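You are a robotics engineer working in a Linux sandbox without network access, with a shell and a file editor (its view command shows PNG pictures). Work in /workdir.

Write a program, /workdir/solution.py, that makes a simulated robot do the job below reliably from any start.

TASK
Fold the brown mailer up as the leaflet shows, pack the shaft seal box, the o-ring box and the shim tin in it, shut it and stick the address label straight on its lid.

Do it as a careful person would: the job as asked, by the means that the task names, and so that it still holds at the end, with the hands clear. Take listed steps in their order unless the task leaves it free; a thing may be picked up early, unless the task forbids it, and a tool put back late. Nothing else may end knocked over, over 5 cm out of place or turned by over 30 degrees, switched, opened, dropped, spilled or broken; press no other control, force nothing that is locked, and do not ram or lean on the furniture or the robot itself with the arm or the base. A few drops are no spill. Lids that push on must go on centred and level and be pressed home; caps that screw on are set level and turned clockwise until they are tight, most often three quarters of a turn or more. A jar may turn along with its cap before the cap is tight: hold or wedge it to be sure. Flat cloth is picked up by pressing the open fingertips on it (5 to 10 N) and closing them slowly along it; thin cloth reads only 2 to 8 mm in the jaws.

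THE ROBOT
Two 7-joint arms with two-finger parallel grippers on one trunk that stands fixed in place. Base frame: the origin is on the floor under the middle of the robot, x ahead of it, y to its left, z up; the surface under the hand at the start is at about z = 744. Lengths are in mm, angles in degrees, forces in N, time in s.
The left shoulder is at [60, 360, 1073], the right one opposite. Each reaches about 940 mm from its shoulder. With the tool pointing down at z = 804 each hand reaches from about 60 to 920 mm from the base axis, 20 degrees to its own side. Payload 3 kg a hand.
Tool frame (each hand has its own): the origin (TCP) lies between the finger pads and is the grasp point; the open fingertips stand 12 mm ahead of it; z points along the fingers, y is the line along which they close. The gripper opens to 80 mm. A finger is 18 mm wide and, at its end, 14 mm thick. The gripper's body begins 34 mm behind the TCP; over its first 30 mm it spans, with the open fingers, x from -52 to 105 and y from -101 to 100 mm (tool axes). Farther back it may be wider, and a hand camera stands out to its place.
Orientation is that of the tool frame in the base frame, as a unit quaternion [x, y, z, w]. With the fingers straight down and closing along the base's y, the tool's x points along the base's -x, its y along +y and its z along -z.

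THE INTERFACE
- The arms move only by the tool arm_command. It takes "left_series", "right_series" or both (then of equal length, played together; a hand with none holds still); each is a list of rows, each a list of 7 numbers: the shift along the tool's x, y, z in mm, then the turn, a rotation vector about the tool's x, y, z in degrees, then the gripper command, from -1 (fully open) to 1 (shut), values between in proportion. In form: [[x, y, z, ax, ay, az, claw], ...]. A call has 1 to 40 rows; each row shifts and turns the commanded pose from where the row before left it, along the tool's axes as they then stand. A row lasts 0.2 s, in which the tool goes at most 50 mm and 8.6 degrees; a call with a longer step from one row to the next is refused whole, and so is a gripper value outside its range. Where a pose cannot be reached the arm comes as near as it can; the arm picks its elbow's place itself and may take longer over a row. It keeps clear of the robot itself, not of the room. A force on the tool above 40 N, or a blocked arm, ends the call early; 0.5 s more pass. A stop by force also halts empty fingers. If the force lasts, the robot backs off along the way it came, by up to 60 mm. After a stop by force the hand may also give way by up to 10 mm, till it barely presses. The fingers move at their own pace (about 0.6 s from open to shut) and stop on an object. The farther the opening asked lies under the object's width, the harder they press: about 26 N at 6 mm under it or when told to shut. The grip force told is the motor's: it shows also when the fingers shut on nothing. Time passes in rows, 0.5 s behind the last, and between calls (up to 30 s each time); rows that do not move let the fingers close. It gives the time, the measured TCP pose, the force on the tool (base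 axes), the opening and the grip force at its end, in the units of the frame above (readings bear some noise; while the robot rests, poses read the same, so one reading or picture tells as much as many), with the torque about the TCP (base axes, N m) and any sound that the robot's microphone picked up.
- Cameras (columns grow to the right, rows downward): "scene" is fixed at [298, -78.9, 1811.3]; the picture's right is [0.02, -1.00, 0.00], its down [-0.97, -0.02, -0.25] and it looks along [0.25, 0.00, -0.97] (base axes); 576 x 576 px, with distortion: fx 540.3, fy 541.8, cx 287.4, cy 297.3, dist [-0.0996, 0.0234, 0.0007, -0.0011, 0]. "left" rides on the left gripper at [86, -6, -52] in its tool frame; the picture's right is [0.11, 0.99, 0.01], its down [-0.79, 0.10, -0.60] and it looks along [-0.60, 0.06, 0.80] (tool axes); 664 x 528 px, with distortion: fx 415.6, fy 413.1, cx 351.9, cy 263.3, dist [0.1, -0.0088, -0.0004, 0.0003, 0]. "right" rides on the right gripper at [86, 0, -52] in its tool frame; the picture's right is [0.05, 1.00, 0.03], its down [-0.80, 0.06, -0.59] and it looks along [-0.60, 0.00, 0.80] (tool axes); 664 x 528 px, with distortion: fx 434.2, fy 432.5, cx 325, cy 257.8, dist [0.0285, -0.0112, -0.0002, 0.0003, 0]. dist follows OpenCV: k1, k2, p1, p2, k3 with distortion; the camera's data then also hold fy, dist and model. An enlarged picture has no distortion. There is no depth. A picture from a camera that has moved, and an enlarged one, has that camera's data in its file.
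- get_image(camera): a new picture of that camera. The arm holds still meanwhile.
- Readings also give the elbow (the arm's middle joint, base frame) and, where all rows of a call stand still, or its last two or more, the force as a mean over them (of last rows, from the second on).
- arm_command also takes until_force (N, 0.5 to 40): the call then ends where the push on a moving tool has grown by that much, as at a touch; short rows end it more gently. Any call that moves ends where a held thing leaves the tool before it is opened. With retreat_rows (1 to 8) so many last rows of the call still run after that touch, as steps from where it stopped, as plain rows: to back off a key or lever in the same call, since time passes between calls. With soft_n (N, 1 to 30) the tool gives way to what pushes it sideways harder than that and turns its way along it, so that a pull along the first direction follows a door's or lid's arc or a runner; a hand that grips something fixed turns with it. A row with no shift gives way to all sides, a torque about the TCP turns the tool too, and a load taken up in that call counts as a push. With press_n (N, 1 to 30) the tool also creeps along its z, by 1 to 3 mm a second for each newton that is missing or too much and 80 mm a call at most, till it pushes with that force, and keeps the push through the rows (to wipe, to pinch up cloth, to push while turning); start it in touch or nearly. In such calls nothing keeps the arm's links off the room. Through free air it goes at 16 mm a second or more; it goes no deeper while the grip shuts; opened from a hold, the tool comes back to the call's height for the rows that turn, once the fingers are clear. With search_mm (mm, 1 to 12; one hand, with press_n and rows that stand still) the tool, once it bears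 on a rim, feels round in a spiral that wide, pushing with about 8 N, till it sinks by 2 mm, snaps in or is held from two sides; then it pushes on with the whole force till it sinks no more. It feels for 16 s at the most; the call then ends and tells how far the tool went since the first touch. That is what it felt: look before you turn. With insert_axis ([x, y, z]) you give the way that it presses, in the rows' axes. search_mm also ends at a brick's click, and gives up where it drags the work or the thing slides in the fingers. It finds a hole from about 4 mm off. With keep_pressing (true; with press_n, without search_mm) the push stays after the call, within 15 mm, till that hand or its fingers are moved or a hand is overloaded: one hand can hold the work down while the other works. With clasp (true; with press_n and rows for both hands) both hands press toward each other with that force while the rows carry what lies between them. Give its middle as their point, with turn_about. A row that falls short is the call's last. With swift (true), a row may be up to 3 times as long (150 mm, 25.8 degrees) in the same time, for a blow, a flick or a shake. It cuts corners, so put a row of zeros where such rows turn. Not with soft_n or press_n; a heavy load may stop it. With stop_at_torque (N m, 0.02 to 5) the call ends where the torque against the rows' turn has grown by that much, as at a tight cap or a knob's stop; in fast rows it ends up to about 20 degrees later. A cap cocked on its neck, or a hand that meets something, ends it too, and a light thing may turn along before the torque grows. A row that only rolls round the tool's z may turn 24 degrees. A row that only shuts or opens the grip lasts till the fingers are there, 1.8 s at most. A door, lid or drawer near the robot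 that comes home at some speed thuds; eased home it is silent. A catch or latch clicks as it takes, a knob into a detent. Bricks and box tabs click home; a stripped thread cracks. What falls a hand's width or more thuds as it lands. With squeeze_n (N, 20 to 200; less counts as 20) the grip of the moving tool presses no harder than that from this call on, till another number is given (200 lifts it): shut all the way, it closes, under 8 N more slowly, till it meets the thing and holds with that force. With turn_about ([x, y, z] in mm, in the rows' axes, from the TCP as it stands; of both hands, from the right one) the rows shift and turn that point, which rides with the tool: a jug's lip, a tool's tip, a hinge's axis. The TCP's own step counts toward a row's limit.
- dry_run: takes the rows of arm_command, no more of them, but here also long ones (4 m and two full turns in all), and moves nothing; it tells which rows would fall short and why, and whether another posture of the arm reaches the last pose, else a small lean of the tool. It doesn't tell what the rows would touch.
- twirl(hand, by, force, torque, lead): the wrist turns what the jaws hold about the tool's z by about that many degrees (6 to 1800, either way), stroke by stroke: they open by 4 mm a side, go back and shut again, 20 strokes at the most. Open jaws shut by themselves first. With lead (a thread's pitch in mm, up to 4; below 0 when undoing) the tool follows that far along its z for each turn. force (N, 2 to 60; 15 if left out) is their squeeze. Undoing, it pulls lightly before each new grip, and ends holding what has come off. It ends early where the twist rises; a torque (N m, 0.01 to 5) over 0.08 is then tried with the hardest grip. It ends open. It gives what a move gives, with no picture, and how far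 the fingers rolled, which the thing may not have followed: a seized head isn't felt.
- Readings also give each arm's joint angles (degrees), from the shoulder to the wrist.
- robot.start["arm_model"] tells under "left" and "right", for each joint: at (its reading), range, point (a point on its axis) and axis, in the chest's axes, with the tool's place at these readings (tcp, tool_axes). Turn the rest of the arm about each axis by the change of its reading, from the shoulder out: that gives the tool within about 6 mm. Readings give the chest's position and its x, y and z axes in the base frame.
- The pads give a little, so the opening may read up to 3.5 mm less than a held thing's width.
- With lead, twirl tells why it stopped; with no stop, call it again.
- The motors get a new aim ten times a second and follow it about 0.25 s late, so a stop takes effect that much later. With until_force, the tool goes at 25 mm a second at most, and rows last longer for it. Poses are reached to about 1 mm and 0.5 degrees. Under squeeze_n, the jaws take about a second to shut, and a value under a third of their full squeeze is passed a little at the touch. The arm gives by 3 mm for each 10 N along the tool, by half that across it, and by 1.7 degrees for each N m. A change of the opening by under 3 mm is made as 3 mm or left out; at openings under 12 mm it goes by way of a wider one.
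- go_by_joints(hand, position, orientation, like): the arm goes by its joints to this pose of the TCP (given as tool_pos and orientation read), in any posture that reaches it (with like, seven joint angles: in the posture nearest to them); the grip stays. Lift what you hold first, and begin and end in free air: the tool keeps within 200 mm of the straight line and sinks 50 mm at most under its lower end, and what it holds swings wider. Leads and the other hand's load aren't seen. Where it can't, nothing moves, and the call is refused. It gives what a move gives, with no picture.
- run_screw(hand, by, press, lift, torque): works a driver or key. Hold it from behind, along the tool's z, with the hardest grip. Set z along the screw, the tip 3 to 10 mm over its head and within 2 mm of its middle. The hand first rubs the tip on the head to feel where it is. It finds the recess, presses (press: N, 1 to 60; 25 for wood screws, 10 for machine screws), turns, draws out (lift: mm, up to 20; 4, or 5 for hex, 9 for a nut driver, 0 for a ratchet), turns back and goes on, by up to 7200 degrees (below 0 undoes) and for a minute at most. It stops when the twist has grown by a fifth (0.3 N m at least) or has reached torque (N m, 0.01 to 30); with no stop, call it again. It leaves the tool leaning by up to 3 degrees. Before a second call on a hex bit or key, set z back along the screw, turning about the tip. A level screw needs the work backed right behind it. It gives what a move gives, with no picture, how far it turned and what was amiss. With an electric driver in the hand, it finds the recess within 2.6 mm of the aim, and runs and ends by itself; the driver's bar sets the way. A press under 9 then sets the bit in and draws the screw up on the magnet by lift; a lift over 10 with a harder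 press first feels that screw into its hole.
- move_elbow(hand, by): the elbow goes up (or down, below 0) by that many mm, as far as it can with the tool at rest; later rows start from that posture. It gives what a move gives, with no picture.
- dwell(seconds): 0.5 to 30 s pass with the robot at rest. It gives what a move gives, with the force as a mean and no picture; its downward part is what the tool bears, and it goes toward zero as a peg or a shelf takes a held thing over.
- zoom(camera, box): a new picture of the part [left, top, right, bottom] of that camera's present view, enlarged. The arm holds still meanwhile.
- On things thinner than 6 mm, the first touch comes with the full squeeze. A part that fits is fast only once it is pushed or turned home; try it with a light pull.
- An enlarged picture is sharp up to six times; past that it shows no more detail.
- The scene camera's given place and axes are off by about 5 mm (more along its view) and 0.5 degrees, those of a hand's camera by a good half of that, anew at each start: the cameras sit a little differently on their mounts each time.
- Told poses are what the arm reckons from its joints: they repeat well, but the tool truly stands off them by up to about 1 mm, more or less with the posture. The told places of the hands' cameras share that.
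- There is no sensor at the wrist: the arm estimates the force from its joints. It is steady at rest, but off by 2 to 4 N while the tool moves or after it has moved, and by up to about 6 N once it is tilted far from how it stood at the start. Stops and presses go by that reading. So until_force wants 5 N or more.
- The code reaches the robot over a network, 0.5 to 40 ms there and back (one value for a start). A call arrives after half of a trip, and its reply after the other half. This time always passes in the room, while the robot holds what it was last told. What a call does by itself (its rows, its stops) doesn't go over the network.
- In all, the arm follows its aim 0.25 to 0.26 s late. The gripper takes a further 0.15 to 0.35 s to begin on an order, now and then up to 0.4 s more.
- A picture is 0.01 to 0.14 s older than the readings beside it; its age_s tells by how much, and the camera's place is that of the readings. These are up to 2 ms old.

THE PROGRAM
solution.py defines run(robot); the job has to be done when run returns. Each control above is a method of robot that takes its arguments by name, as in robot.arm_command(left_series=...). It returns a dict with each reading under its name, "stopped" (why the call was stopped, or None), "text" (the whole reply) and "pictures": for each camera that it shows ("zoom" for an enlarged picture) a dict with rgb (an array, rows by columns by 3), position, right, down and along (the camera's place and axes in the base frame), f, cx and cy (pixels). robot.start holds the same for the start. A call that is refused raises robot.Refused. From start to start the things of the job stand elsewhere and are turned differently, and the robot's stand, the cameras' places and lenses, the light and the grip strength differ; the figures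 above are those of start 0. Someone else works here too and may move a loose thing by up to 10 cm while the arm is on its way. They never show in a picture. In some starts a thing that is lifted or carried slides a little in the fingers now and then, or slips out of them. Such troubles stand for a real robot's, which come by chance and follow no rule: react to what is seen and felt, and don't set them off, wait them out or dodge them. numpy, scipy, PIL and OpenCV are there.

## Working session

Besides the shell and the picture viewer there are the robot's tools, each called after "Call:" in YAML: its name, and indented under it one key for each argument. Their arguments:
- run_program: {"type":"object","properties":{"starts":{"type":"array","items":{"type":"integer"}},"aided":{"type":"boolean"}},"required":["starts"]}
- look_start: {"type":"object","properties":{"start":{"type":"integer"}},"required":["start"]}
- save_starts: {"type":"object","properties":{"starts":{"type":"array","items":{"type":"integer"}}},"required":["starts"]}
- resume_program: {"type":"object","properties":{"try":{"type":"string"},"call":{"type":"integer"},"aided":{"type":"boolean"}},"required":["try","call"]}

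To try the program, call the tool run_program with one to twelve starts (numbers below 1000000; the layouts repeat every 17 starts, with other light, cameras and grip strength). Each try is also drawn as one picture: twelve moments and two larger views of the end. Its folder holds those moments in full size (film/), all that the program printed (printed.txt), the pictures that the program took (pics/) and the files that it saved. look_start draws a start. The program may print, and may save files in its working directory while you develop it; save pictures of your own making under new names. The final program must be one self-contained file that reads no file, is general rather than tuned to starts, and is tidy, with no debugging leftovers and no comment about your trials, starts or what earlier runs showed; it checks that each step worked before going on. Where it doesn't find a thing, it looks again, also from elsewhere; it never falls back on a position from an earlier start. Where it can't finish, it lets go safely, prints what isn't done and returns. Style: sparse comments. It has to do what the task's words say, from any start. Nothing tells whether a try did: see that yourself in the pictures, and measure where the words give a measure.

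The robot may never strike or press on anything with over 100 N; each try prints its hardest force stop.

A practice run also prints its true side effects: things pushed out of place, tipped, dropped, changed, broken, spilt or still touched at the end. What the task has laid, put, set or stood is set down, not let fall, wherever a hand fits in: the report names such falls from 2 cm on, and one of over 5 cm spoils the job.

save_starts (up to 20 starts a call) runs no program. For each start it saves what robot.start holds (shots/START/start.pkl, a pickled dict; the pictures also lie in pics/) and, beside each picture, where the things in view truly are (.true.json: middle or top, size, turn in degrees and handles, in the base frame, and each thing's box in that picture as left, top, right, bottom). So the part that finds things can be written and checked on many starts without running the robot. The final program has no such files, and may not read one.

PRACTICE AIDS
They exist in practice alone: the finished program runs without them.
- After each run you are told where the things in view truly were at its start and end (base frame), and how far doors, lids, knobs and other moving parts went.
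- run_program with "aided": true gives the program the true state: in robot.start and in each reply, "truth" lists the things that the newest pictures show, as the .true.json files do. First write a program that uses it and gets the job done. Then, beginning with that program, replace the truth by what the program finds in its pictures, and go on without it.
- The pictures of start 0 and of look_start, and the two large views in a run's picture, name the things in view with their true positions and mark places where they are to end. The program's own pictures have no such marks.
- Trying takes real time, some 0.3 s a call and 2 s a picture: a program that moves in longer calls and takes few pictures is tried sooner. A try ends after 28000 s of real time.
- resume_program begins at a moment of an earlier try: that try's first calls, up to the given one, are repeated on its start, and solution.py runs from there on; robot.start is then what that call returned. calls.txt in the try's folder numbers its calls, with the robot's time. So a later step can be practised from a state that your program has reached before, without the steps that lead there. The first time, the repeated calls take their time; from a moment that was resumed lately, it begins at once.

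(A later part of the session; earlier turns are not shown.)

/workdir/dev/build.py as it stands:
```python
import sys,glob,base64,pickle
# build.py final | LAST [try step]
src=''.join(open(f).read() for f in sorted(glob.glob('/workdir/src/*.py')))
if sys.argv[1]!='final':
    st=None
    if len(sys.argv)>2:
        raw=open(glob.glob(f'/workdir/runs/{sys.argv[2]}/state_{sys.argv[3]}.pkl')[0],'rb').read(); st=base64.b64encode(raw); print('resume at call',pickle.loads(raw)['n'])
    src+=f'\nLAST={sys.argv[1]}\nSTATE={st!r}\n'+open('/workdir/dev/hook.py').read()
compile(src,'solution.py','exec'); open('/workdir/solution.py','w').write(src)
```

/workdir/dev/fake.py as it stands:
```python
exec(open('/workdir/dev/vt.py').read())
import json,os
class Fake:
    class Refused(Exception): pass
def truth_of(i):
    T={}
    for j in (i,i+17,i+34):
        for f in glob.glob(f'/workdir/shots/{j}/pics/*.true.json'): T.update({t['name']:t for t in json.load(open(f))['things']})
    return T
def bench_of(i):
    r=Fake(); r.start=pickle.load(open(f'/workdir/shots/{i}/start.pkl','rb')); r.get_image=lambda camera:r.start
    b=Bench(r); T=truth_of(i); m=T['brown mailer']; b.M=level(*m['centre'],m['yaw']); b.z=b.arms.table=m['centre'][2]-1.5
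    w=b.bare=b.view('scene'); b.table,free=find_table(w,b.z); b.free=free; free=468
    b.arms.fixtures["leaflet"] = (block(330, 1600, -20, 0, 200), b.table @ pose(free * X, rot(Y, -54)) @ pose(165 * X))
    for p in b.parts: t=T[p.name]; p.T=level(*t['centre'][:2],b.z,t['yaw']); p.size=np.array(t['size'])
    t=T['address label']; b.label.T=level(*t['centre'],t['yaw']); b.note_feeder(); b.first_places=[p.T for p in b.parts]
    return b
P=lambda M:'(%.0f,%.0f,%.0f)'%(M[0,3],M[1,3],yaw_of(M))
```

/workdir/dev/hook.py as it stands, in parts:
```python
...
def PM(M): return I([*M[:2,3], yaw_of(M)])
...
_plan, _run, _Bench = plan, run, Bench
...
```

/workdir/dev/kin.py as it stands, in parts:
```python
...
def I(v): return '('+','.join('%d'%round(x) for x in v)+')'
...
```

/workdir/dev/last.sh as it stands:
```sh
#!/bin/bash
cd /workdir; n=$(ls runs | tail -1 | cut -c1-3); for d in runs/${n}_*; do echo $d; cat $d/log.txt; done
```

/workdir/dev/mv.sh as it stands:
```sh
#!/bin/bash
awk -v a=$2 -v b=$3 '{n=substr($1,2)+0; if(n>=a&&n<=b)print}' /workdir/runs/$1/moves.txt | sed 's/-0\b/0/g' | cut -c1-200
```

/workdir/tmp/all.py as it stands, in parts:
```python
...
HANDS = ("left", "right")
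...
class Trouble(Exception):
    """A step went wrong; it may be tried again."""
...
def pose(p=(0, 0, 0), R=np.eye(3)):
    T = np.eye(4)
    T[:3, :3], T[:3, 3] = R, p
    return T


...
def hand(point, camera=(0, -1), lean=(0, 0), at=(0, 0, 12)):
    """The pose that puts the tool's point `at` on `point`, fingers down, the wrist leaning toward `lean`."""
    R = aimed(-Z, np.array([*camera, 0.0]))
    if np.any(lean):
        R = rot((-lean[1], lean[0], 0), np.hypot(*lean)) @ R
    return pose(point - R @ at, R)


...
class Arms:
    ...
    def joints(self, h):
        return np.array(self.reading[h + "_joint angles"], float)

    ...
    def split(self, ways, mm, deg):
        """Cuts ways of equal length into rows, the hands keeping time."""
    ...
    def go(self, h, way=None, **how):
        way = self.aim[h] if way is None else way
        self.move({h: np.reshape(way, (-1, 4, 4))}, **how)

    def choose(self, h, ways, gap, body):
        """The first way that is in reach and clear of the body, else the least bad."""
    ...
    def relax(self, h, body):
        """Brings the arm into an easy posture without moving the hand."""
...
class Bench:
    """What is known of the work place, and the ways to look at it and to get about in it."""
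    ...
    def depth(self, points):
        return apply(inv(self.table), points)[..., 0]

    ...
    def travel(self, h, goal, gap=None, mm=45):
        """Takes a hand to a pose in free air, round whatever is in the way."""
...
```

Call:
run_program:
  starts: [14,2,16]
  aided: true

```text
start 14: the program ran to its end; ended at 0 s after 0 calls; force stops 0; side effects: none; picture: runs/069_start14/film.png
truly, at the start (base frame, mm): brown mailer middle [509.0, -57.0, 746.0], turned -81.0 degrees; shaft seal box middle [648.0, 323.0, 754.0], turned 12.0 degrees; brown mailer inside top [512.0, -56.0, 747.0], turned -81.0 degrees; o-ring box middle [796.0, 110.0, 752.0], turned 170.0 degrees; shim tin middle [636.0, 228.0, 753.0], turned 161.0 degrees; address label middle [618.0, -300.0, 819.0], turned -106.0 degrees; label feeder middle [656.0, -311.0, 782.0], turned -106.0 degrees; brown mailer right inner wall middle [539.0, -249.0, 746.0], turned to 0.0 degrees (shut 90.0, open 0.0); brown mailer right wall top middle [533.0, -215.0, 746.0], turned to 0.0 degrees (shut 90.0, open 0.0); brown mailer right outer wall middle [528.0, -180.0, 746.0], turned to -0.0 degrees (shut 90.0, open 0.0); brown mailer right back ear middle [615.0, -158.0, 746.0], turned to 0.0 degrees (shut 90.0, open 0.0); brown mailer right front ear middle [439.0, -186.0, 746.0], turned to -0.0 degrees (shut 90.0, open 0.0); brown mailer right lid wing middle [703.0, -133.0, 746.0], turned to 0.0 degrees (shut 90.0, open 0.0); brown mailer back wall middle [598.0, -43.0, 746.0], turned to -0.0 degrees (shut 90.0, open 0.0); brown mailer left inner wall middle [478.0, 135.0, 746.0], turned to 0.0 degrees (shut 90.0, open 0.0); brown mailer front wall middle [419.0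, -71.0, 746.0], turned to 0.0 degrees (shut 90.0, open 0.0)
truly, at the end (base frame, mm): brown mailer middle [509.0, -57.0, 746.0], turned -81.0 degrees; shaft seal box middle [648.0, 323.0, 754.0], turned 12.0 degrees; brown mailer inside top [512.0, -56.0, 747.0], turned -81.0 degrees; o-ring box middle [796.0, 110.0, 752.0], turned 170.0 degrees; shim tin middle [636.0, 228.0, 753.0], turned 161.0 degrees; address label middle [618.0, -300.0, 819.0], turned -106.0 degrees; label feeder middle [656.0, -311.0, 782.0], turned -106.0 degrees; brown mailer right inner wall middle [539.0, -249.0, 746.0], turned to 0.0 degrees (shut 90.0, open 0.0); brown mailer right wall top middle [533.0, -215.0, 746.0], turned to 0.0 degrees (shut 90.0, open 0.0); brown mailer right outer wall middle [528.0, -180.0, 746.0], turned to -0.0 degrees (shut 90.0, open 0.0); brown mailer right back ear middle [615.0, -158.0, 746.0], turned to 0.0 degrees (shut 90.0, open 0.0); brown mailer right front ear middle [439.0, -186.0, 746.0], turned to -0.0 degrees (shut 90.0, open 0.0); brown mailer right lid wing middle [703.0, -133.0, 746.0], turned to 0.0 degrees (shut 90.0, open 0.0); brown mailer back wall middle [598.0, -43.0, 746.0], turned to -0.0 degrees (shut 90.0, open 0.0); brown mailer left inner wall middle [478.0, 135.0, 746.0], turned to 0.0 degrees (shut 90.0, open 0.0); brown mailer front wall middle [419.0, -71.0, 746.0], turned to 0.0 degrees (shut 90.0, open 0.0)
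truly, parts that move: brown mailer right inner wall turns from 90 (shut) to 0 (open) degrees: 0 at the start, 0 to 0 on the way, 0 at the end; brown mailer right wall top turns from 90 (shut) to 0 (open) degrees: 0 at the start, 0 to 0 on the way, 0 at the end; brown mailer right outer wall turns from 90 (shut) to 0 (open) degrees: -0 at the start, -0 to -0 on the way, -0 at the end; brown mailer right back ear turns from 90 (shut) to 0 (open) degrees: 0 at the start, 0 to 0 on the way, 0 at the end; brown mailer right front ear turns from 90 (shut) to 0 (open) degrees: -0 at the start, -0 to -0 on the way, -0 at the end; brown mailer right lid wing turns from 90 (shut) to 0 (open) degrees: 0 at the start, 0 to 0 on the way, 0 at the end; brown mailer back wall turns from 90 (shut) to 0 (open) degrees: -0 at the start, -0 to -0 on the way, -0 at the end; brown mailer left inner wall turns from 90 (shut) to 0 (open) degrees: 0 at the start, 0 to 0 on the way, 0 at the end

start 2: the program ran to its end; ended at 0 s after 0 calls; force stops 0; side effects: none; picture: runs/069_start2/film.png
truly, at the start (base frame, mm): brown mailer middle [507.0, 47.0, 738.0], turned -101.0 degrees; shaft seal box middle [405.0, 345.0, 746.0], turned -42.0 degrees; brown mailer inside top [511.0, 46.0, 739.0], turned -101.0 degrees; o-ring box middle [531.0, 398.0, 745.0], turned -133.0 degrees; shim tin middle [661.0, 313.0, 745.0], turned 175.0 degrees; address label middle [680.0, -230.0, 811.0], turned -50.0 degrees; label feeder middle [711.0, -204.0, 774.0], turned -50.0 degrees; brown mailer right lid wing middle [663.0, -91.0, 738.0], turned to 0.0 degrees (shut 90.0, open 0.0); brown mailer right back ear middle [572.0, -85.0, 738.0], turned to 0.0 degrees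 (shut 90.0, open 0.0); brown mailer lid middle [683.0, 12.0, 738.0], turned to -0.0 degrees (shut 90.0, open 0.0); brown mailer back wall middle [596.0, 29.0, 738.0], turned to -0.0 degrees (shut 90.0, open 0.0); brown mailer tuck flap middle [766.0, -4.0, 738.0], turned to -0.0 degrees (shut 90.0, open 0.0); brown mailer right outer wall middle [483.0, -76.0, 738.0], turned to -0.0 degrees (shut 90.0, open 0.0); brown mailer right wall top middle [476.0, -110.0, 738.0], turned to 0.0 degrees (shut 90.0, open 0.0); brown mailer right inner wall middle [469.0, -144.0, 738.0], turned to 0.0 degrees (shut 90.0, open 0.0); brown mailer left inner wall middle [544.0, 237.0, 738.0], turned to 0.0 degrees (shut 90.0, open 0.0)
truly, at the end (base frame, mm): brown mailer middle [507.0, 47.0, 738.0], turned -101.0 degrees; shaft seal box middle [405.0, 345.0, 746.0], turned -42.0 degrees; brown mailer inside top [511.0, 46.0, 739.0], turned -101.0 degrees; o-ring box middle [531.0, 398.0, 745.0], turned -133.0 degrees; shim tin middle [661.0, 313.0, 745.0], turned 175.0 degrees; address label middle [680.0, -230.0, 811.0], turned -50.0 degrees; label feeder middle [711.0, -204.0, 774.0], turned -50.0 degrees; brown mailer right lid wing middle [663.0, -91.0, 738.0], turned to 0.0 degrees (shut 90.0, open 0.0); brown mailer right back ear middle [572.0, -85.0, 738.0], turned to 0.0 degrees (shut 90.0, open 0.0); brown mailer lid middle [683.0, 12.0, 738.0], turned to -0.0 degrees (shut 90.0, open 0.0); brown mailer back wall middle [596.0, 29.0, 738.0], turned to -0.0 degrees (shut 90.0, open 0.0); brown mailer tuck flap middle [766.0, -4.0, 738.0], turned to -0.0 degrees (shut 90.0, open 0.0); brown mailer right outer wall middle [483.0, -76.0, 738.0], turned to -0.0 degrees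 (shut 90.0, open 0.0); brown mailer right wall top middle [476.0, -110.0, 738.0], turned to 0.0 degrees (shut 90.0, open 0.0); brown mailer right inner wall middle [469.0, -144.0, 738.0], turned to 0.0 degrees (shut 90.0, open 0.0); brown mailer left inner wall middle [544.0, 237.0, 738.0], turned to 0.0 degrees (shut 90.0, open 0.0)
truly, parts that move: brown mailer right lid wing turns from 90 (shut) to 0 (open) degrees: 0 at the start, 0 to 0 on the way, 0 at the end; brown mailer right back ear turns from 90 (shut) to 0 (open) degrees: 0 at the start, 0 to 0 on the way, 0 at the end; brown mailer lid turns from 90 (shut) to 0 (open) degrees: -0 at the start, -0 to -0 on the way, -0 at the end; brown mailer back wall turns from 90 (shut) to 0 (open) degrees: -0 at the start, -0 to -0 on the way, -0 at the end; brown mailer tuck flap turns from 90 (shut) to 0 (open) degrees: -0 at the start, -0 to -0 on the way, -0 at the end; brown mailer right outer wall turns from 90 (shut) to 0 (open) degrees: -0 at the start, -0 to -0 on the way, -0 at the end; brown mailer right wall top turns from 90 (shut) to 0 (open) degrees: 0 at the start, 0 to 0 on the way, 0 at the end; brown mailer right inner wall turns from 90 (shut) to 0 (open) degrees: 0 at the start, 0 to 0 on the way, 0 at the end

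start 16: the program ran to its end; ended at 0 s after 0 calls; force stops 0; side effects: none; picture: runs/069_start16/film.png
truly, at the start (base frame, mm): brown mailer middle [581.0, 110.0, 742.0], turned -67.0 degrees; shaft seal box middle [753.0, 467.0, 750.0], turned 95.0 degrees; brown mailer inside top [585.0, 112.0, 743.0], turned -67.0 degrees; o-ring box middle [635.0, 385.0, 748.0], turned 128.0 degrees; shim tin middle [528.0, 385.0, 749.0], turned -80.0 degrees; address label middle [738.0, -91.0, 815.0], turned -117.0 degrees; brown mailer left inner wall middle [507.0, 289.0, 742.0], turned to 0.0 degrees (shut 90.0, open 0.0); brown mailer right front ear middle [544.0, -32.0, 742.0], turned to -0.0 degrees (shut 90.0, open 0.0); brown mailer front wall middle [498.0, 75.0, 742.0], turned to 0.0 degrees (shut 90.0, open 0.0); brown mailer left wall top middle [520.0, 258.0, 742.0], turned to 0.0 degrees (shut 90.0, open 0.0); brown mailer left back ear middle [619.0, 252.0, 742.0], turned to 0.0 degrees (shut 90.0, open 0.0); brown mailer left outer wall middle [533.0, 225.0, 742.0], turned to -0.0 degrees (shut 90.0, open 0.0); brown mailer right outer wall middle [630.0, -5.0, 742.0], turned to -0.0 degrees (shut 90.0, open 0.0); brown mailer right wall top middle [643.0, -38.0, 742.0], turned to 0.0 degrees (shut 90.0, open 0.0); brown mailer right inner wall middle [656.0, -69.0, 742.0], turned to 0.0 degrees (shut 90.0, open 0.0); brown mailer left lid wing middle [707.0, 277.0, 742.0], turned to 0.0 degrees (shut 90.0, open 0.0)
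truly, at the end (base frame, mm): brown mailer middle [581.0, 110.0, 742.0], turned -67.0 degrees; shaft seal box middle [753.0, 467.0, 750.0], turned 95.0 degrees; brown mailer inside top [585.0, 112.0, 743.0], turned -67.0 degrees; o-ring box middle [635.0, 385.0, 748.0], turned 128.0 degrees; shim tin middle [528.0, 385.0, 749.0], turned -80.0 degrees; address label middle [738.0, -91.0, 815.0], turned -117.0 degrees; brown mailer left inner wall middle [507.0, 289.0, 742.0], turned to 0.0 degrees (shut 90.0, open 0.0); brown mailer right front ear middle [544.0, -32.0, 742.0], turned to -0.0 degrees (shut 90.0, open 0.0); brown mailer front wall middle [498.0, 75.0, 742.0], turned to 0.0 degrees (shut 90.0, open 0.0); brown mailer left wall top middle [520.0, 258.0, 742.0], turned to 0.0 degrees (shut 90.0, open 0.0); brown mailer left back ear middle [619.0, 252.0, 742.0], turned to 0.0 degrees (shut 90.0, open 0.0); brown mailer left outer wall middle [533.0, 225.0, 742.0], turned to -0.0 degrees (shut 90.0, open 0.0); brown mailer right outer wall middle [630.0, -5.0, 742.0], turned to -0.0 degrees (shut 90.0, open 0.0); brown mailer right wall top middle [643.0, -38.0, 742.0], turned to 0.0 degrees (shut 90.0, open 0.0); brown mailer right inner wall middle [656.0, -69.0, 742.0], turned to 0.0 degrees (shut 90.0, open 0.0); brown mailer left lid wing middle [707.0, 277.0, 742.0], turned to 0.0 degrees (shut 90.0, open 0.0)
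truly, parts that move: brown mailer left inner wall turns from 90 (shut) to 0 (open) degrees: 0 at the start, 0 to 0 on the way, 0 at the end; brown mailer right front ear turns from 90 (shut) to 0 (open) degrees: -0 at the start, -0 to -0 on the way, -0 at the end; brown mailer front wall turns from 90 (shut) to 0 (open) degrees: 0 at the start, 0 to 0 on the way, 0 at the end; brown mailer left wall top turns from 90 (shut) to 0 (open) degrees: 0 at the start, 0 to 0 on the way, 0 at the end; brown mailer left back ear turns from 90 (shut) to 0 (open) degrees: 0 at the start, 0 to 0 on the way, 0 at the end; brown mailer left outer wall turns from 90 (shut) to 0 (open) degrees: -0 at the start, -0 to -0 on the way, -0 at the end; brown mailer right outer wall turns from 90 (shut) to 0 (open) degrees: -0 at the start, -0 to -0 on the way, -0 at the end; brown mailer right wall top turns from 90 (shut) to 0 (open) degrees: 0 at the start, 0 to 0 on the way, 0 at the end
```

```bash
cd /workdir && dev/last.sh | cut -c1-220
```

```text
runs/069_start14
Traceback (most recent call last):
  File "solution.py", line 1768, in run
    try: _run(R)
         ~~~~^^^
  File "solution.py", line 1643, in run
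    steps = plan(bench)
  File "solution.py", line 1766, in <lambda>
    plan = lambda b: _plan(b)[first:]
                     ~~~~~^^^
  File "solution.py", line 1612, in plan
    return [("find the things", Bench.survey),
                                ^^^^^^^^^^^^
AttributeError: 'function' object has no attribute 'survey'

end #0 t0 cpu 0 real 0
runs/069_start16
Traceback (most recent call last):
  File "solution.py", line 1768, in run
    try: _run(R)
         ~~~~^^^
  File "solution.py", line 1643, in run
    steps = plan(bench)
  File "solution.py", line 1766, in <lambda>
    plan = lambda b: _plan(b)[first:]
                     ~~~~~^^^
  File "solution.py", line 1612, in plan
    return [("find the things", Bench.survey),
                                ^^^^^^^^^^^^
AttributeError: 'function' object has no attribute 'survey'

end #0 t0 cpu 0 real 0
runs/069_start2
Traceback (most recent call last):
  File "solution.py", line 1768, in run
    try: _run(R)
         ~~~~^^^
  File "solution.py", line 1643, in run
    steps = plan(bench)
  File "solution.py", line 1766, in <lambda>
    plan = lambda b: _plan(b)[first:]
                     ~~~~~^^^
  File "solution.py", line 1612, in plan
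    return [("find the things", Bench.survey),
                                ^^^^^^^^^^^^
AttributeError: 'function' object has no attribute 'survey'

end #0 t0 cpu 0 real 0
```

```bash
cd /workdir && cat > dev/ed <<'EOF'
#!/usr/bin/env python3
# blocks: "@@@" old "===" new ; a line "..." in old spans anything
import sys,glob,re
F={f:open(f).read() for f in sorted(glob.glob('/workdir/src/*.py'))+['/workdir/dev/hook.py']}; bad=0
for blk in re.split(r'^@@@\n',sys.stdin.read(),flags=re.M)[1:]:
    old,new=re.split(r'^===\n',blk,flags=re.M); old=old[:-1]
    if new=='': old+='\n'
    else: new=new[:-1]
    pat='.*?'.join(map(re.escape,old.split('\n...\n')))
    hits=[(f,m) for f,s in F.items() for m in re.finditer(pat,s,flags=re.S)]
    if len(hits)!=1: print('EDIT FAILED',len(hits),old[:100]); bad=1; continue
    f,m=hits[0]; F[f]=F[f][:m.start()]+new+F[f][m.end():]
if bad: print('nothing written'); sys.exit(1)
for f,s in F.items(): compile(s,f,'exec')
for f,s in F.items(): open(f,'w').write(s)
EOF
chmod +x dev/ed; dev/ed <<'EOF'
@@@
        cost += sum(100 * (bench.depth(T[:, :3, 3]) < 0) for T in tools.values())
===
@@@
min(20, room[-1]), room[0]
===
min(35, room[-1]), room[0]
@@@
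cost = (wanted - room).max() + max(0, brink)
===
cost = max(0, (wanted - room).max()) + max(0, brink)
@@@
        arms.go(h, arms.choose(h, ways, max(gap, arms.gap[h]), body), gap=gap, mm=mm)
===
        try:
            arms.go(h, arms.choose(h, ways, max(gap, arms.gap[h]), body), gap=gap, mm=mm)
        except OutOfReach:
            if not arms.relax(h, body):
                raise
            self.travel(h, goal, gap, mm)
@@@
raise Trouble("a pose was out of reach")
===
raise OutOfReach("a pose was out of reach")
@@@
class Stuck(Exception):
===
class OutOfReach(Trouble):
    """An arm fell short of a pose."""


class Stuck(Exception):
@@@
without moving the hand."""
===
without moving the hand; tells whether it did."""
@@@
< 18:
            return
===
< 18:
            return False
@@@
self.table + 25:
            return
===
self.table + 25:
            return False
@@@
            return
        if self.reading["stopped"]:
            raise Trouble("the arm was stopped: " + self.reading["stopped"])
===
            return False
        if self.reading["stopped"]:
            raise Trouble("an arm was stopped")
        return np.abs(self.joints(h) - now).max() > 10
@@@
raise Trouble("the arm was stopped: " + stopped)
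===
raise Trouble("an arm was stopped")
@@@
print('[%d] #%d t%.0f %s' % (i, R.n, R.t, name))
===
print('[%d] #%d t%.0f' % (i, R.n, R.t), PM(bench.table)+' z%.1f' % bench.z if i==1 else '')
@@@
r['stopped'][:150])
===
r['stopped'].replace('stopped in ','').replace('the force on the tool passed its limit at ','').split('(the readings')[0].split(';')[0][:100])
@@@
[l[:200] for l in r['text'].split('\n') if 'out of reach' in l], np.round(r['left_joint angles']), np.round(r['right_joint angles']))
===
[(h, I(r[h+'_joint angles'])) for h in HANDS if h+' hand out of reach' in r['text']])
@@@
if r.get('heard'): print(
===
if r.get('heard') and 'click' not in r['heard']: print(
@@@
def print(*a): builtins.print(*a, file=_log, flush=True)
===
def print(*a):
    import sys
    if str(a[0]).startswith('Trying'): a = ('  #%d !!' % R.n, a[0].split(': ',1)[1], *[f.name for f in traceback.extract_tb(sys.exc_info()[2])][2:-2])
    if str(a[0]).startswith('Not done'): a = ('NOT DONE',)
    builtins.print(*a, file=_log, flush=True)
@@@
B = _Bench(R); Bench = lambda robot: B
===
B = _Bench(R); Bench = lambda robot: B; Bench.survey = _Bench.survey
EOF
python3 dev/build.py 12 && OMP_NUM_THREADS=1 python3 dev/kin.py 10,12 1
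```

```text
10 t70 [1]
12 t102 [1]aa
    miss27 rT (167,-82,134) cam(5,9) z(0,0) q(35,-19,-5,174,-4,23,-100)
```

Call:
run_program:
  starts: [14,2]
  aided: true

```text
start 14: the program ran to its end; ended at 541 s after 358 calls; force stops 0; side effects: none; picture: runs/070_start14/film.png
truly, at the start (base frame, mm): brown mailer middle [509.0, -57.0, 746.0], turned -81.0 degrees; shaft seal box middle [648.0, 323.0, 754.0], turned 12.0 degrees; brown mailer inside top [512.0, -56.0, 747.0], turned -81.0 degrees; o-ring box middle [796.0, 110.0, 752.0], turned 170.0 degrees; shim tin middle [636.0, 228.0, 753.0], turned 161.0 degrees; address label middle [618.0, -300.0, 819.0], turned -106.0 degrees; label feeder middle [656.0, -311.0, 782.0], turned -106.0 degrees; brown mailer right inner wall middle [539.0, -249.0, 746.0], turned to 0.0 degrees (shut 90.0, open 0.0); brown mailer right wall top middle [533.0, -215.0, 746.0], turned to 0.0 degrees (shut 90.0, open 0.0); brown mailer right outer wall middle [528.0, -180.0, 746.0], turned to -0.0 degrees (shut 90.0, open 0.0); brown mailer right back ear middle [615.0, -158.0, 746.0], turned to 0.0 degrees (shut 90.0, open 0.0); brown mailer right front ear middle [439.0, -186.0, 746.0], turned to -0.0 degrees (shut 90.0, open 0.0); brown mailer right lid wing middle [703.0, -133.0, 746.0], turned to 0.0 degrees (shut 90.0, open 0.0); brown mailer back wall middle [598.0, -43.0, 746.0], turned to -0.0 degrees (shut 90.0, open 0.0); brown mailer left inner wall middle [478.0, 135.0, 746.0], turned to 0.0 degrees (shut 90.0, open 0.0); brown mailer front wall middle [419.0, -71.0, 746.0], turned to 0.0 degrees (shut 90.0, open 0.0)
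truly, at the end (base frame, mm): brown mailer middle [562.0, 102.0, 746.0], turned -90.0 degrees; shaft seal box middle [680.0, 501.0, 754.0], turned 12.0 degrees; brown mailer inside top [566.0, 102.0, 747.0], turned -90.0 degrees; o-ring box middle [781.0, 420.0, 752.0], turned 170.0 degrees; shim tin middle [780.0, 320.0, 753.0], turned 161.0 degrees; address label middle [618.0, -300.0, 819.0], turned -106.0 degrees; brown mailer left lid wing middle [637.0, 207.0, 866.0], turned to 1.1 degrees (shut 90.0, open 0.0); brown mailer right lid wing middle [638.0, -3.0, 866.0], turned to 1.1 degrees (shut 90.0, open 0.0); brown mailer right inner wall middle [563.0, -34.0, 799.0], turned to 67.1 degrees (shut 90.0, open 0.0); brown mailer right wall top middle [563.0, -52.0, 772.0], turned to 39.4 degrees (shut 90.0, open 0.0); brown mailer tuck flap middle [648.0, 102.0, 950.0], turned to 0.9 degrees (shut 90.0, open 0.0); label feeder middle [656.0, -311.0, 782.0], turned -106.0 degrees; brown mailer left inner wall middle [561.0, 296.0, 748.0], turned to 1.0 degrees (shut 90.0, open 0.0); brown mailer left front ear middle [494.0, 217.0, 775.0], turned to 0.0 degrees (shut 90.0, open 0.0); brown mailer left wall top middle [561.0, 261.0, 747.0], turned to 0.9 degrees (shut 90.0, open 0.0); brown mailer right front ear middle [521.0, 9.0, 782.0], turned to 84.8 degrees (shut 90.0, open 0.0)
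truly, parts that move: brown mailer right inner wall turns from 90 (shut) to 0 (open) degrees: 0 at the start, -0.1 to 118.3 on the way, 67.1 at the end; brown mailer right wall top turns from 90 (shut) to 0 (open) degrees: 0 at the start, -0.1 to 68.4 on the way, 39.4 at the end; brown mailer right outer wall turns from 90 (shut) to 0 (open) degrees: -0 at the start, -0 to 90.4 on the way, 21.7 at the end; brown mailer right back ear turns from 90 (shut) to 0 (open) degrees: 0 at the start, -28 to 145.5 on the way, 80.9 at the end; brown mailer right front ear turns from 90 (shut) to 0 (open) degrees: -0 at the start, -0 to 152.7 on the way, 84.8 at the end; brown mailer right lid wing turns from 90 (shut) to 0 (open) degrees: 0 at the start, 0 to 4.6 on the way, 1.1 at the end; brown mailer back wall turns from 90 (shut) to 0 (open) degrees: -0 at the start, -0 to 148.2 on the way, 80.2 at the end; brown mailer left inner wall turns from 90 (shut) to 0 (open) degrees: 0 at the start, 0 to 1.1 on the way, 1 at the end

start 2: the program ran to its end; ended at 436 s after 294 calls; force stops 4, the hardest at 43 N; side effects: none; picture: runs/070_start2/film.png
truly, at the start (base frame, mm): brown mailer middle [507.0, 47.0, 738.0], turned -101.0 degrees; shaft seal box middle [405.0, 345.0, 746.0], turned -42.0 degrees; brown mailer inside top [511.0, 46.0, 739.0], turned -101.0 degrees; o-ring box middle [531.0, 398.0, 745.0], turned -133.0 degrees; shim tin middle [661.0, 313.0, 745.0], turned 175.0 degrees; address label middle [680.0, -230.0, 811.0], turned -50.0 degrees; label feeder middle [711.0, -204.0, 774.0], turned -50.0 degrees; brown mailer right lid wing middle [663.0, -91.0, 738.0], turned to 0.0 degrees (shut 90.0, open 0.0); brown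 mailer right back ear middle [572.0, -85.0, 738.0], turned to 0.0 degrees (shut 90.0, open 0.0); brown mailer lid middle [683.0, 12.0, 738.0], turned to -0.0 degrees (shut 90.0, open 0.0); brown mailer back wall middle [596.0, 29.0, 738.0], turned to -0.0 degrees (shut 90.0, open 0.0); brown mailer tuck flap middle [766.0, -4.0, 738.0], turned to -0.0 degrees (shut 90.0, open 0.0); brown mailer right outer wall middle [483.0, -76.0, 738.0], turned to -0.0 degrees (shut 90.0, open 0.0); brown mailer right wall top middle [476.0, -110.0, 738.0], turned to 0.0 degrees (shut 90.0, open 0.0); brown mailer right inner wall middle [469.0, -144.0, 738.0], turned to 0.0 degrees (shut 90.0, open 0.0); brown mailer left inner wall middle [544.0, 237.0, 738.0], turned to 0.0 degrees (shut 90.0, open 0.0)
truly, at the end (base frame, mm): brown mailer middle [461.0, 30.0, 738.0], turned -74.0 degrees; shaft seal box middle [405.0, 345.0, 746.0], turned -42.0 degrees; brown mailer inside top [465.0, 32.0, 739.0], turned -74.0 degrees; o-ring box middle [531.0, 398.0, 745.0], turned -133.0 degrees; shim tin middle [661.0, 313.0, 745.0], turned 175.0 degrees; address label middle [680.0, -230.0, 811.0], turned -50.0 degrees; brown mailer right front ear middle [428.0, -100.0, 767.0], turned to 0.5 degrees (shut 90.0, open 0.0); brown mailer right inner wall middle [514.0, -156.0, 739.0], turned to 0.4 degrees (shut 90.0, open 0.0); brown mailer left inner wall middle [408.0, 217.0, 738.0], turned to 0.0 degrees (shut 90.0, open 0.0); brown mailer right wall top middle [504.0, -123.0, 738.0], turned to 0.6 degrees (shut 90.0, open 0.0); brown mailer left wall top middle [417.0, 184.0, 738.0], turned to 0.0 degrees (shut 90.0, open 0.0); brown mailer right outer wall middle [495.0, -90.0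, 738.0], turned to 0.3 degrees (shut 90.0, open 0.0); brown mailer left back ear middle [515.0, 167.0, 738.0], turned to 0.2 degrees (shut 90.0, open 0.0); brown mailer left front ear middle [364.0, 124.0, 767.0], turned to -0.0 degrees (shut 90.0, open 0.0); brown mailer left outer wall middle [427.0, 151.0, 738.0], turned to 0.0 degrees (shut 90.0, open 0.0); brown mailer left lid wing middle [605.0, 181.0, 738.0], turned to 0.8 degrees (shut 90.0, open 0.0)
truly, parts that move: brown mailer right lid wing turns from 90 (shut) to 0 (open) degrees: 0 at the start, 0 to 0 on the way, 0 at the end; brown mailer right back ear turns from 90 (shut) to 0 (open) degrees: 0 at the start, 0 to 1.1 on the way, 0.9 at the end; brown mailer lid turns from 90 (shut) to 0 (open) degrees: -0 at the start, -0 to 0.4 on the way, 0 at the end; brown mailer back wall turns from 90 (shut) to 0 (open) degrees: -0 at the start, -0.1 to 1.1 on the way, -0 at the end; brown mailer tuck flap turns from 90 (shut) to 0 (open) degrees: -0 at the start, -0 to 0.2 on the way, 0.2 at the end; brown mailer right outer wall turns from 90 (shut) to 0 (open) degrees: -0 at the start, -0 to 1.9 on the way, 0.3 at the end; brown mailer right wall top turns from 90 (shut) to 0 (open) degrees: 0 at the start, 0 to 0.6 on the way, 0.6 at the end; brown mailer right inner wall turns from 90 (shut) to 0 (open) degrees: 0 at the start, 0 to 0.4 on the way, 0.4 at the end
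```

```bash
cd /workdir && dev/last.sh | cut -c1-220
```

```text
runs/070_start14
[0] #0 t0 
  #26 find shim tin True err (-1,-2,-0,-0) size (2,-1,-0)
[1] #26 t41 (373,-73,-11) z744.0
  #26 route (509,-57,-81) -> (484,-46,-91)
  #30 find o-ring box True err (-0,0,0,0) size (-2,-1,1)
  #34 aside o-ring box (796,110,170) -> (780,420,170)
  #51 look 0.93 moved(0,6,1)
  #83 look 0.71 F95
[2] #86 t138 
  #86 route (490,-46,-90) -> (500,10,-90)
  #88 look 0.67,0.71,0.97,0.71,0.97
  #116 look 0.94 moved(-3,-6,-0) B40
  #140 look 0.57,0.76,0.83,0.74,0.83 F75 B88 L5
[3] #144 t234 
  #144 route (492,13,-91) -> (560,100,-90)
  #151 aside shim tin (635,227,0) -> (780,320,0)
  #162 aside shaft seal box (649,322,12) -> (680,500,12)
  #168 look 0.84 beL0/-13!
  #175 look 0.83 beL0/-13!
  #189 look 0.88 B79/79 L4/4 feR85/85 beR80 beL0/-13!
  #201 look 0.89 sR48 beL0/-13!
  #229 look 0.88 B83 sR50/51 rR89/38! iR9/67!
  #232 !! the side wall is not locked
  #234 look 0.86 rR88/38! iR9/67!
  #237 route (561,100,-90) -> (561,100,-90)
  #239 look 0.88 feR90/85! beL0/-13!
  #244 look 0.86 feR90/85! beL0/-13!
  #249 look 0.84 B83/82 L3/4 feR95/85! beR90 beL0/-13!
  #278 look 0.76 B85 feR90/85! sR92 rR90/39! iR25/67!
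  #281 !! the side wall is not locked
  #283 look 0.76 feR90/85! rR90/39! iR25/67!
  #288 look 0.75 feR90/85! beL0/-13!
  #293 look 0.72 feR90/85! beL0/-13!
  #298 look 0.68,0.71,0.62,0.15,0.14 B85/84 L3/4 feR9/85! beR85 beL0/-13!
  #302 !! an ear is not folded in
  #305 look 0.71 feR9/85! rR90/39! iR25/67!
  #310 look 0.70 feR12/85! beL0/-13!
  #315 look 0.66,0.65,0.71,0.06,0.12 feR14/85! beL0/-13!
  #325 look 0.71 B81/80 L3/3 feR95/84! beR95 beL0/-13!
  #353 look 0.78 B81 feR90/85! sR91 rR90/39! iR-30/67!
  #356 !! the side wall is not locked
NOT DONE
end #358 t541 cpu 31 real 1084
runs/070_start2
[0] #0 t0 
  #26 find o-ring box True err (-0,-1,0,1) size (-3,-2,-0)
  #26 find shaft seal box True err (-0,0,-0,1) size (-4,-3,-0)
[1] #26 t42 (363,48,7) z736.7
  #26 route (506,47,-101) -> (470,35,-92)
  #38 look 0.92 ERR[0.5 1.7 0.5] t0 moved(-1,5,1)
  #55 STOP row 3 (left hand): 40 N 
  #55 !! an arm was stopped play go
  #58 look 0.86 moved(-5,7,3)
  #67 look 0.77 F0/11!
  #75 look 0.77 moved(-1,3,1) F0/11!
  #85 look 0.93 F0/11!
  #107 look 0.96 F75
[2] #110 t169 
  #110 route (474,35,-91) -> (470,40,-75)
  #139 look 0.97 moved(2,-8,1) B-0
  #142 !! the back wall did not come up
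  #147 route (463,36,-75) -> (463,36,-75)
  #174 look 0.96 moved(3,-8,1) B-0
  #177 !! the back wall did not come up
  #182 route (457,30,-74) -> (457,30,-74)
  #203 STOP row 2 (right hand): 40 N 
  #203 !! an arm was stopped play go
  #207 look 0.96 moved(3,-6,1)
  #210 route (452,26,-73) -> (452,26,-73)
  #231 SHORT [('left', '(-19,-1,49,152,33,22,-74)')]
  #231 !! a pose was out of reach play go
  #235 look 0.96 moved(4,-7,0)
  #238 route (447,21,-73) -> (470,40,-75)
  #261 STOP row 4 (right hand): 43 N 
  #261 !! an arm was stopped play go
  #265 look 0.96 moved(3,-7,0)
  #268 route (465,35,-75) -> (465,35,-75)
  #290 STOP row 2 (right hand): 40 N 
  #290 !! an arm was stopped play go
NOT DONE
end #294 t436 cpu 30 real 681
```

```bash
cd /workdir && dev/mv.sh 070_start14 101 140;  dev/mv.sh 070_start14 204 216
```

```text
#101 go_by_joints l(-56,-69,37) f(-1,-3,0) g3 j7 R(95,202,142) f(-2,-2,0) g80 j37 M(0,0,0)/0 t0 
#102  L(-62,-68,59) f(-1,-1,0) g3 j6 r(95,203,142) f(-1,-1,1) g80 j37 M(-1,0,27)/0 t8 F72
#103  l(-63,-68,59) f(-1,-1,-1) g3 j5 R(95,180,31) f(0,0,0) g80 j33 M(-3,0,27)/0 t8 
#104  L(-56,-69,37) f(-1,-2,3) g3 j6 r(95,181,30) f(1,0,0) g80 j33 M(-1,0,4)/0 t4 F78
#105  L(-56,-69,37) f(-1,-1,1) g50 j6 r(95,180,30) f(0,-2,0) g80 j33 M(-1,0,4)/0 t4 F74
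#106  L(-77,-83,91) f(-1,-1,1) g50 j16 r(95,180,30) f(0,-2,-1) g80 j33 M(-1,-1,3)/0 t4 
#107  L(-15,-10,121) f(-1,-2,0) g80 j46 r(95,180,30) f(0,0,-1) g80 j33 M(-3,-5,2)/0 t2 
#108  L(-15,-10,13) f(-2,-1,2) g80 j48 r(95,181,30) f(0,0,-2) g80 j33 M(-3,-6,2)/0 t2 
#109  L(-14,-9,2) f(-4,-6,18) g80 j49 r(95,180,31) f(0,1,-2) g80 j33 M(-3,-6,0)/0 t0 B3 L2
#110  l(-14,-9,2) f(-4,-6,18) g80 j49 R(106,8,148) f(-1,1,0) g80 j35 M(-3,-6,0)/0 t0 B87 L8 wR5
#111  l(-14,-9,2) f(-4,-5,18) g80 j49 R(98,156,190) f(-2,-1,0) g80 j64 M(-3,-6,0)/0 t0 B40 wR1
#112  L(-15,-10,111) f(0,-1,0) g80 j46 r(98,156,190) f(-1,-1,0) g80 j64 M(-3,-6,0)/0 t0 L1
#113  l(-15,-10,111) f(1,-1,0) g80 j46 R(285,-17,311) f(0,-1,0) g80 j30 M(-3,-6,0)/0 t0 
#114 go_by_joints l(-15,-10,111) f(0,-1,0) g80 j46 R(284,-17,310) f(-2,-3,1) g80 j28 M(-3,-6,0)/0 t0 
#115  L(-285,-16,310) f(1,0,1) g80 j27 r(285,-17,310) f(0,-1,0) g80 j28 M(-3,-6,0)/0 t0 
#116 go_by_joints L(-285,-17,311) f(0,-2,0) g80 j29 r(285,-17,310) f(-3,-2,-1) g80 j28 M(-3,-6,0)/0 t0 
#120  L(-189,0,101) f(-1,-1,0) g80 j29 r(288,-10,311) f(0,-1,0) g80 j28 M(0,0,0)/0 t0 
#121  l(-190,0,102) f(-1,-1,0) g80 j29 R(45,221,207) f(0,-2,-1) g80 j62 M(0,0,0)/0 t0 
#122 go_by_joints l(-190,0,101) f(-1,-1,0) g80 j29 R(45,222,207) f(-1,-2,1) g80 j58 M(0,0,0)/0 t0 
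#126  L(-190,0,13) f(0,-1,-1) g80 j32 r(45,222,207) f(-1,-2,-1) g80 j58 M(0,0,0)/0 t0 
#127  L(-190,0,2) f(-3,-6,19) g80 j32 r(45,222,208) f(-1,-1,-1) g80 j58 M(0,0,0)/0 t0 sL0
#128  l(-190,0,2) f(-3,-6,19) g80 j32 R(46,204,115) f(1,0,0) g80 j54 M(0,0,0)/0 t0 
#129  l(-190,0,2) f(-3,-6,19) g80 j32 R(47,-159,138) f(1,2,3) g80 j35 M(0,0,0)/0 t0 L17 T2 beL-2
#130  l(-190,1,2) f(-3,-5,19) g80 j32 R(45,-40,78) f(1,-1,4) g79 j59 M(0,0,0)/0 t0 L10 beL-5
#131  l(-190,1,2) f(-2,-5,19) g80 j32 R(45,-40,78) f(1,-1,3) g0 j59 M(0,0,0)/0 t0 
#132  l(-190,1,2) f(-2,-4,18) g80 j32 R(45,34,37) f(-1,-2,4) g0 j56 M(0,0,0)/0 t0 B132 L4 beL-1
#133  l(-190,1,2) f(-2,-5,18) g80 j32 R(44,24,25) f(0,1,12) g0 j55 M(0,-1,0)/0 t0 B148 beR-28 beL-28
#134  l(-190,1,2) f(-2,-5,18) g80 j32 R(44,24,25) f(0,1,12) g0 j55 M(0,-1,0)/0 t0 
#135  l(-190,1,2) f(-2,-4,17) g80 j32 R(46,-52,170) f(0,0,0) g0 j57 M(0,-1,0)/-1 t0 L5 beL-13
#136  l(-190,1,2) f(-2,-4,17) g80 j32 R(46,111,259) f(0,0,1) g0 j74 M(0,-1,0)/-1 t0 B88
#137  L(-190,0,101) f(-1,-1,1) g80 j29 r(45,111,259) f(-1,-1,1) g0 j74 M(0,-1,0)/-1 t0 
#138  l(-190,0,101) f(-2,-1,0) g80 j29 R(285,-16,311) f(-2,-1,-2) g80 j28 M(0,-1,0)/-1 t0 
#139 go_by_joints l(-190,0,101) f(-2,-2,0) g80 j29 R(285,-16,310) f(0,-2,1) g80 j28 M(0,-1,0)/-1 t0 
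#140  L(-285,-18,311) f(0,0,0) g80 j28 r(285,-15,310) f(-1,-1,-1) g80 j28 M(0,-1,0)/-1 t0 
#205  l(-56,-61,36) f(-1,-1,10) g3 j34 R(235,-9,130) f(-1,0,-1) g60 j32 M(0,0,0)/0 t0 sL1
#206 go_by_joints l(-56,-61,36) f(-1,-1,9) g3 j34 R(235,-9,130) f(-1,-1,0) g60 j32 M(0,0,0)/0 t0 
#207  L(-56,-59,36) f(0,-1,10) g3 j35 r(235,-9,130) f(-1,-1,0) g60 j32 M(0,0,0)/0 t0 F90
#208  l(-57,-59,36) f(-2,-3,10) g3 j35 R(138,-10,106) f(0,-2,1) g60 j41 M(-1,0,0)/0 t0 feR89 sR87 rR4 iR4
#209  l(-57,-59,36) f(-2,-3,10) g3 j35 R(95,-11,35) f(-3,0,3) g60 j47 M(-1,0,0)/0 t0 beR92 sR90 rR66 iR84
#210  l(-55,-59,36) f(1,-2,10) g3 j36 R(106,-21,23) f(-5,0,-1) g60 j56 M(1,-1,0)/0 t0 beR89 rR62 iR104
#211  l(-55,-59,36) f(1,-3,12) g3 j36 R(99,-21,24) f(-2,-1,1) g45 j57 M(1,-1,0)/0 t0 rR61 iR106
#212  l(-55,-59,36) f(2,-2,10) g3 j36 R(92,-20,24) f(-2,-1,2) g28 j58 M(1,-1,0)/0 t0 B81
#213  l(-56,-59,36) f(0,-3,10) g3 j36 R(90,-20,24) f(-1,1,1) g9 j59 M(0,-1,0)/0 t0 iR118
#214  l(-56,-59,36) f(0,-2,8) g3 j36 R(90,-20,24) f(4,-6,18) g9 j59 M(0,0,0)/0 t0 
#215  l(-56,-59,36) f(1,-3,9) g3 j36 R(89,-20,22) f(-1,-4,15) g15 j59 M(0,0,0)/0 t0 rR65 iR110
#216  l(-56,-59,36) f(0,-4,10) g3 j36 R(90,-20,23) f(-1,0,1) g9 j59 M(0,0,0)/0 t0 iR115
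```

```bash
cd /workdir && dev/mv.sh 070_start2 50 56;  dev/mv.sh 070_start2 124 136; sed -n 1,200p dev/f2.py | grep -n -A32 "def roll"
```

```text
#51  L(-7,26,16) f(0,0,-1) g80 j41 r(54,-104,97) f(-1,1,3) g80 j28 M(0,1,0)/0 t0 
#52  L(-7,26,4) f(-2,-4,18) g80 j40 r(54,-104,97) f(-1,1,3) g80 j28 M(0,1,0)/0 t0 
#53  l(-7,26,4) f(-2,-4,18) g80 j40 R(55,-85,8) f(-1,1,3) g80 j37 M(0,1,0)/0 t0 
#54  l(-6,27,4) f(-2,-1,16) g80 j40 R(55,-77,35) f(2,-4,-2) g80 j36 M(0,1,0)/0 t0 F23
#55  l(-7,28,6) f(0,0,3) g80 j41 R(55,-75,40) f(0,-2,0) g80 j36 M(0,3,1)/1 t1 
#56  L(-283,-25,308) f(0,-2,-2) g80 j23 r(55,-74,41) f(0,2,1) g80 j36 M(-5,7,0)/3 t0 F11
#124  L(-95,203,143) f(1,1,0) g80 j64 r(55,-69,37) f(0,-1,2) g3 j16 M(0,1,0)/0 t0 
#125 go_by_joints L(-95,202,142) f(2,1,0) g80 j59 r(56,-69,37) f(-1,0,0) g3 j16 M(0,1,0)/0 t0 
#126  l(-95,202,142) f(0,1,-1) g80 j59 R(62,-69,59) f(-1,0,1) g3 j15 M(1,0,27)/0 t8 F72 sR2
#127  L(-96,180,30) f(-1,2,0) g80 j51 r(62,-69,59) f(-1,-1,1) g3 j15 M(1,0,27)/0 t8 
#128  l(-96,181,30) f(0,0,0) g80 j50 R(57,-69,37) f(3,-1,2) g3 j16 M(0,-1,4)/0 t4 F78
#129  l(-95,180,30) f(1,0,-1) g80 j50 R(56,-69,36) f(1,0,1) g50 j16 M(3,-7,1)/1 t1 F74
#130  l(-96,180,30) f(1,0,2) g80 j50 R(78,-84,91) f(1,0,2) g50 j19 M(3,-7,0)/1 t0 
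#131  l(-95,180,30) f(0,0,0) g80 j50 R(16,-10,122) f(1,0,2) g79 j48 M(3,-7,0)/1 t0 
#132  l(-96,180,30) f(-1,-1,0) g80 j50 R(15,-10,13) f(0,-1,1) g79 j51 M(3,-7,0)/1 t0 
#133  l(-95,180,30) f(0,-1,0) g80 j50 R(14,-10,1) f(3,-4,14) g80 j52 M(3,-7,0)/0 t0 
#134  L(-106,7,148) f(0,1,1) g80 j22 r(14,-10,1) f(3,-4,14) g80 j52 M(3,-7,0)/0 t0 
#135  L(-98,156,190) f(-1,1,-1) g80 j55 r(14,-10,1) f(3,-5,14) g80 j52 M(3,-7,0)/0 t0 
#136  l(-98,156,190) f(1,1,1) g80 j55 R(15,-10,111) f(0,-1,0) g79 j48 M(3,-7,0)/0 t0 
54:def roll(A,s,M):
55-    w,h=('right','left')[::s]; S=side(M,s)
56-    def tip(p,n,lean):
57-        R=hand((0,0,0),(0,-1),(lean,-16))[:3,:3]
58-        return S(pose(p+n*(1.5+7*abs(n@R[:,1]))-R@[0,37,12],R))
59-    def f(a):
60-        c,sn=np.cos(np.radians(a)),np.sin(np.radians(a))
61-        return tip(np.array([93+112*c,-10,112*sn]),np.array([sn,0,-c]),10)
62-    def g(p):
63-        c,sn=np.cos(np.radians(p)),np.sin(np.radians(p)); r=np.interp(p,[0,90,180],[42,44,40])
64-        o=np.array([93-6.6*np.sin(np.radians(p/2)),-10,63.2+6.6*np.cos(np.radians(p/2))])
65-        return tip(o+r*np.array([-sn,0,c]),np.array([c,0,sn]),np.interp(p,[30,130],[10,0]))
66-    A.go(w,[pose(M[:3,0]*s*15+[0,0,70])@f(40),pose(M[:3,0]*s*15)@f(40)],gap=60); tell(A,'behind',M)
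67-    A.go(w,arc(f,40,90),rest=1); tell(A,'up',M); a0=0
68-    for a in (90,150):
69-        A.go(w,arc(g,a0,a,10),rest=1); tell(A,'p%d'%a,M); a0=a
70-    T=lambda gp,z=23.5,x=84.9:S(hand((x+gp/2,-20,z),(0,-1),(0,-4)))
71-    A.go(w,[T(60,x=68),T(60,x=78)],mm=5,deg=5); tell(A,'x',M)
72-    for gp in (44,28):
73-        A.go(w,T(gp,x=78),gap=gp); tell(A,'near',M)
74-    for k in range(3):
75-        A.go(w,T(10),gap=0,rest=4); tell(A,'pinch',M)
76-        A.go(w,T(10,15),mm=4,rest=2); tell(A,'press',M)
77-        A.go(w,T(14,15),gap=15,rest=4); tell(A,'loose',M)
78-        if A.r.get('heard'): break
79-    A.go(w,T(12,28)); A.go(w,T(12,28),gap=40); A.go(w,T(12,120)); tell(A,'open',M)
80-def lid_frame(a,B=88):
81-    """origin on the lid hinge, y along the lid, z its inner normal"""
82-    return pose([0,59,0],rot([1,0,0],B))@pose([0,63,0],rot([1,0,0],a))
83-def lid_back(A,s,M,to=-35):
84-    w=('right','left')[s<0]; S=side(M,s)
85-    f=lambda a:S(hand((lid_frame(a)@[55,145,1.5,1])[:3],(0,-1),(5,0),(-9,0,12)))
86-    A.go(w,[up(f(22),50),f(22)],gap=20)
```

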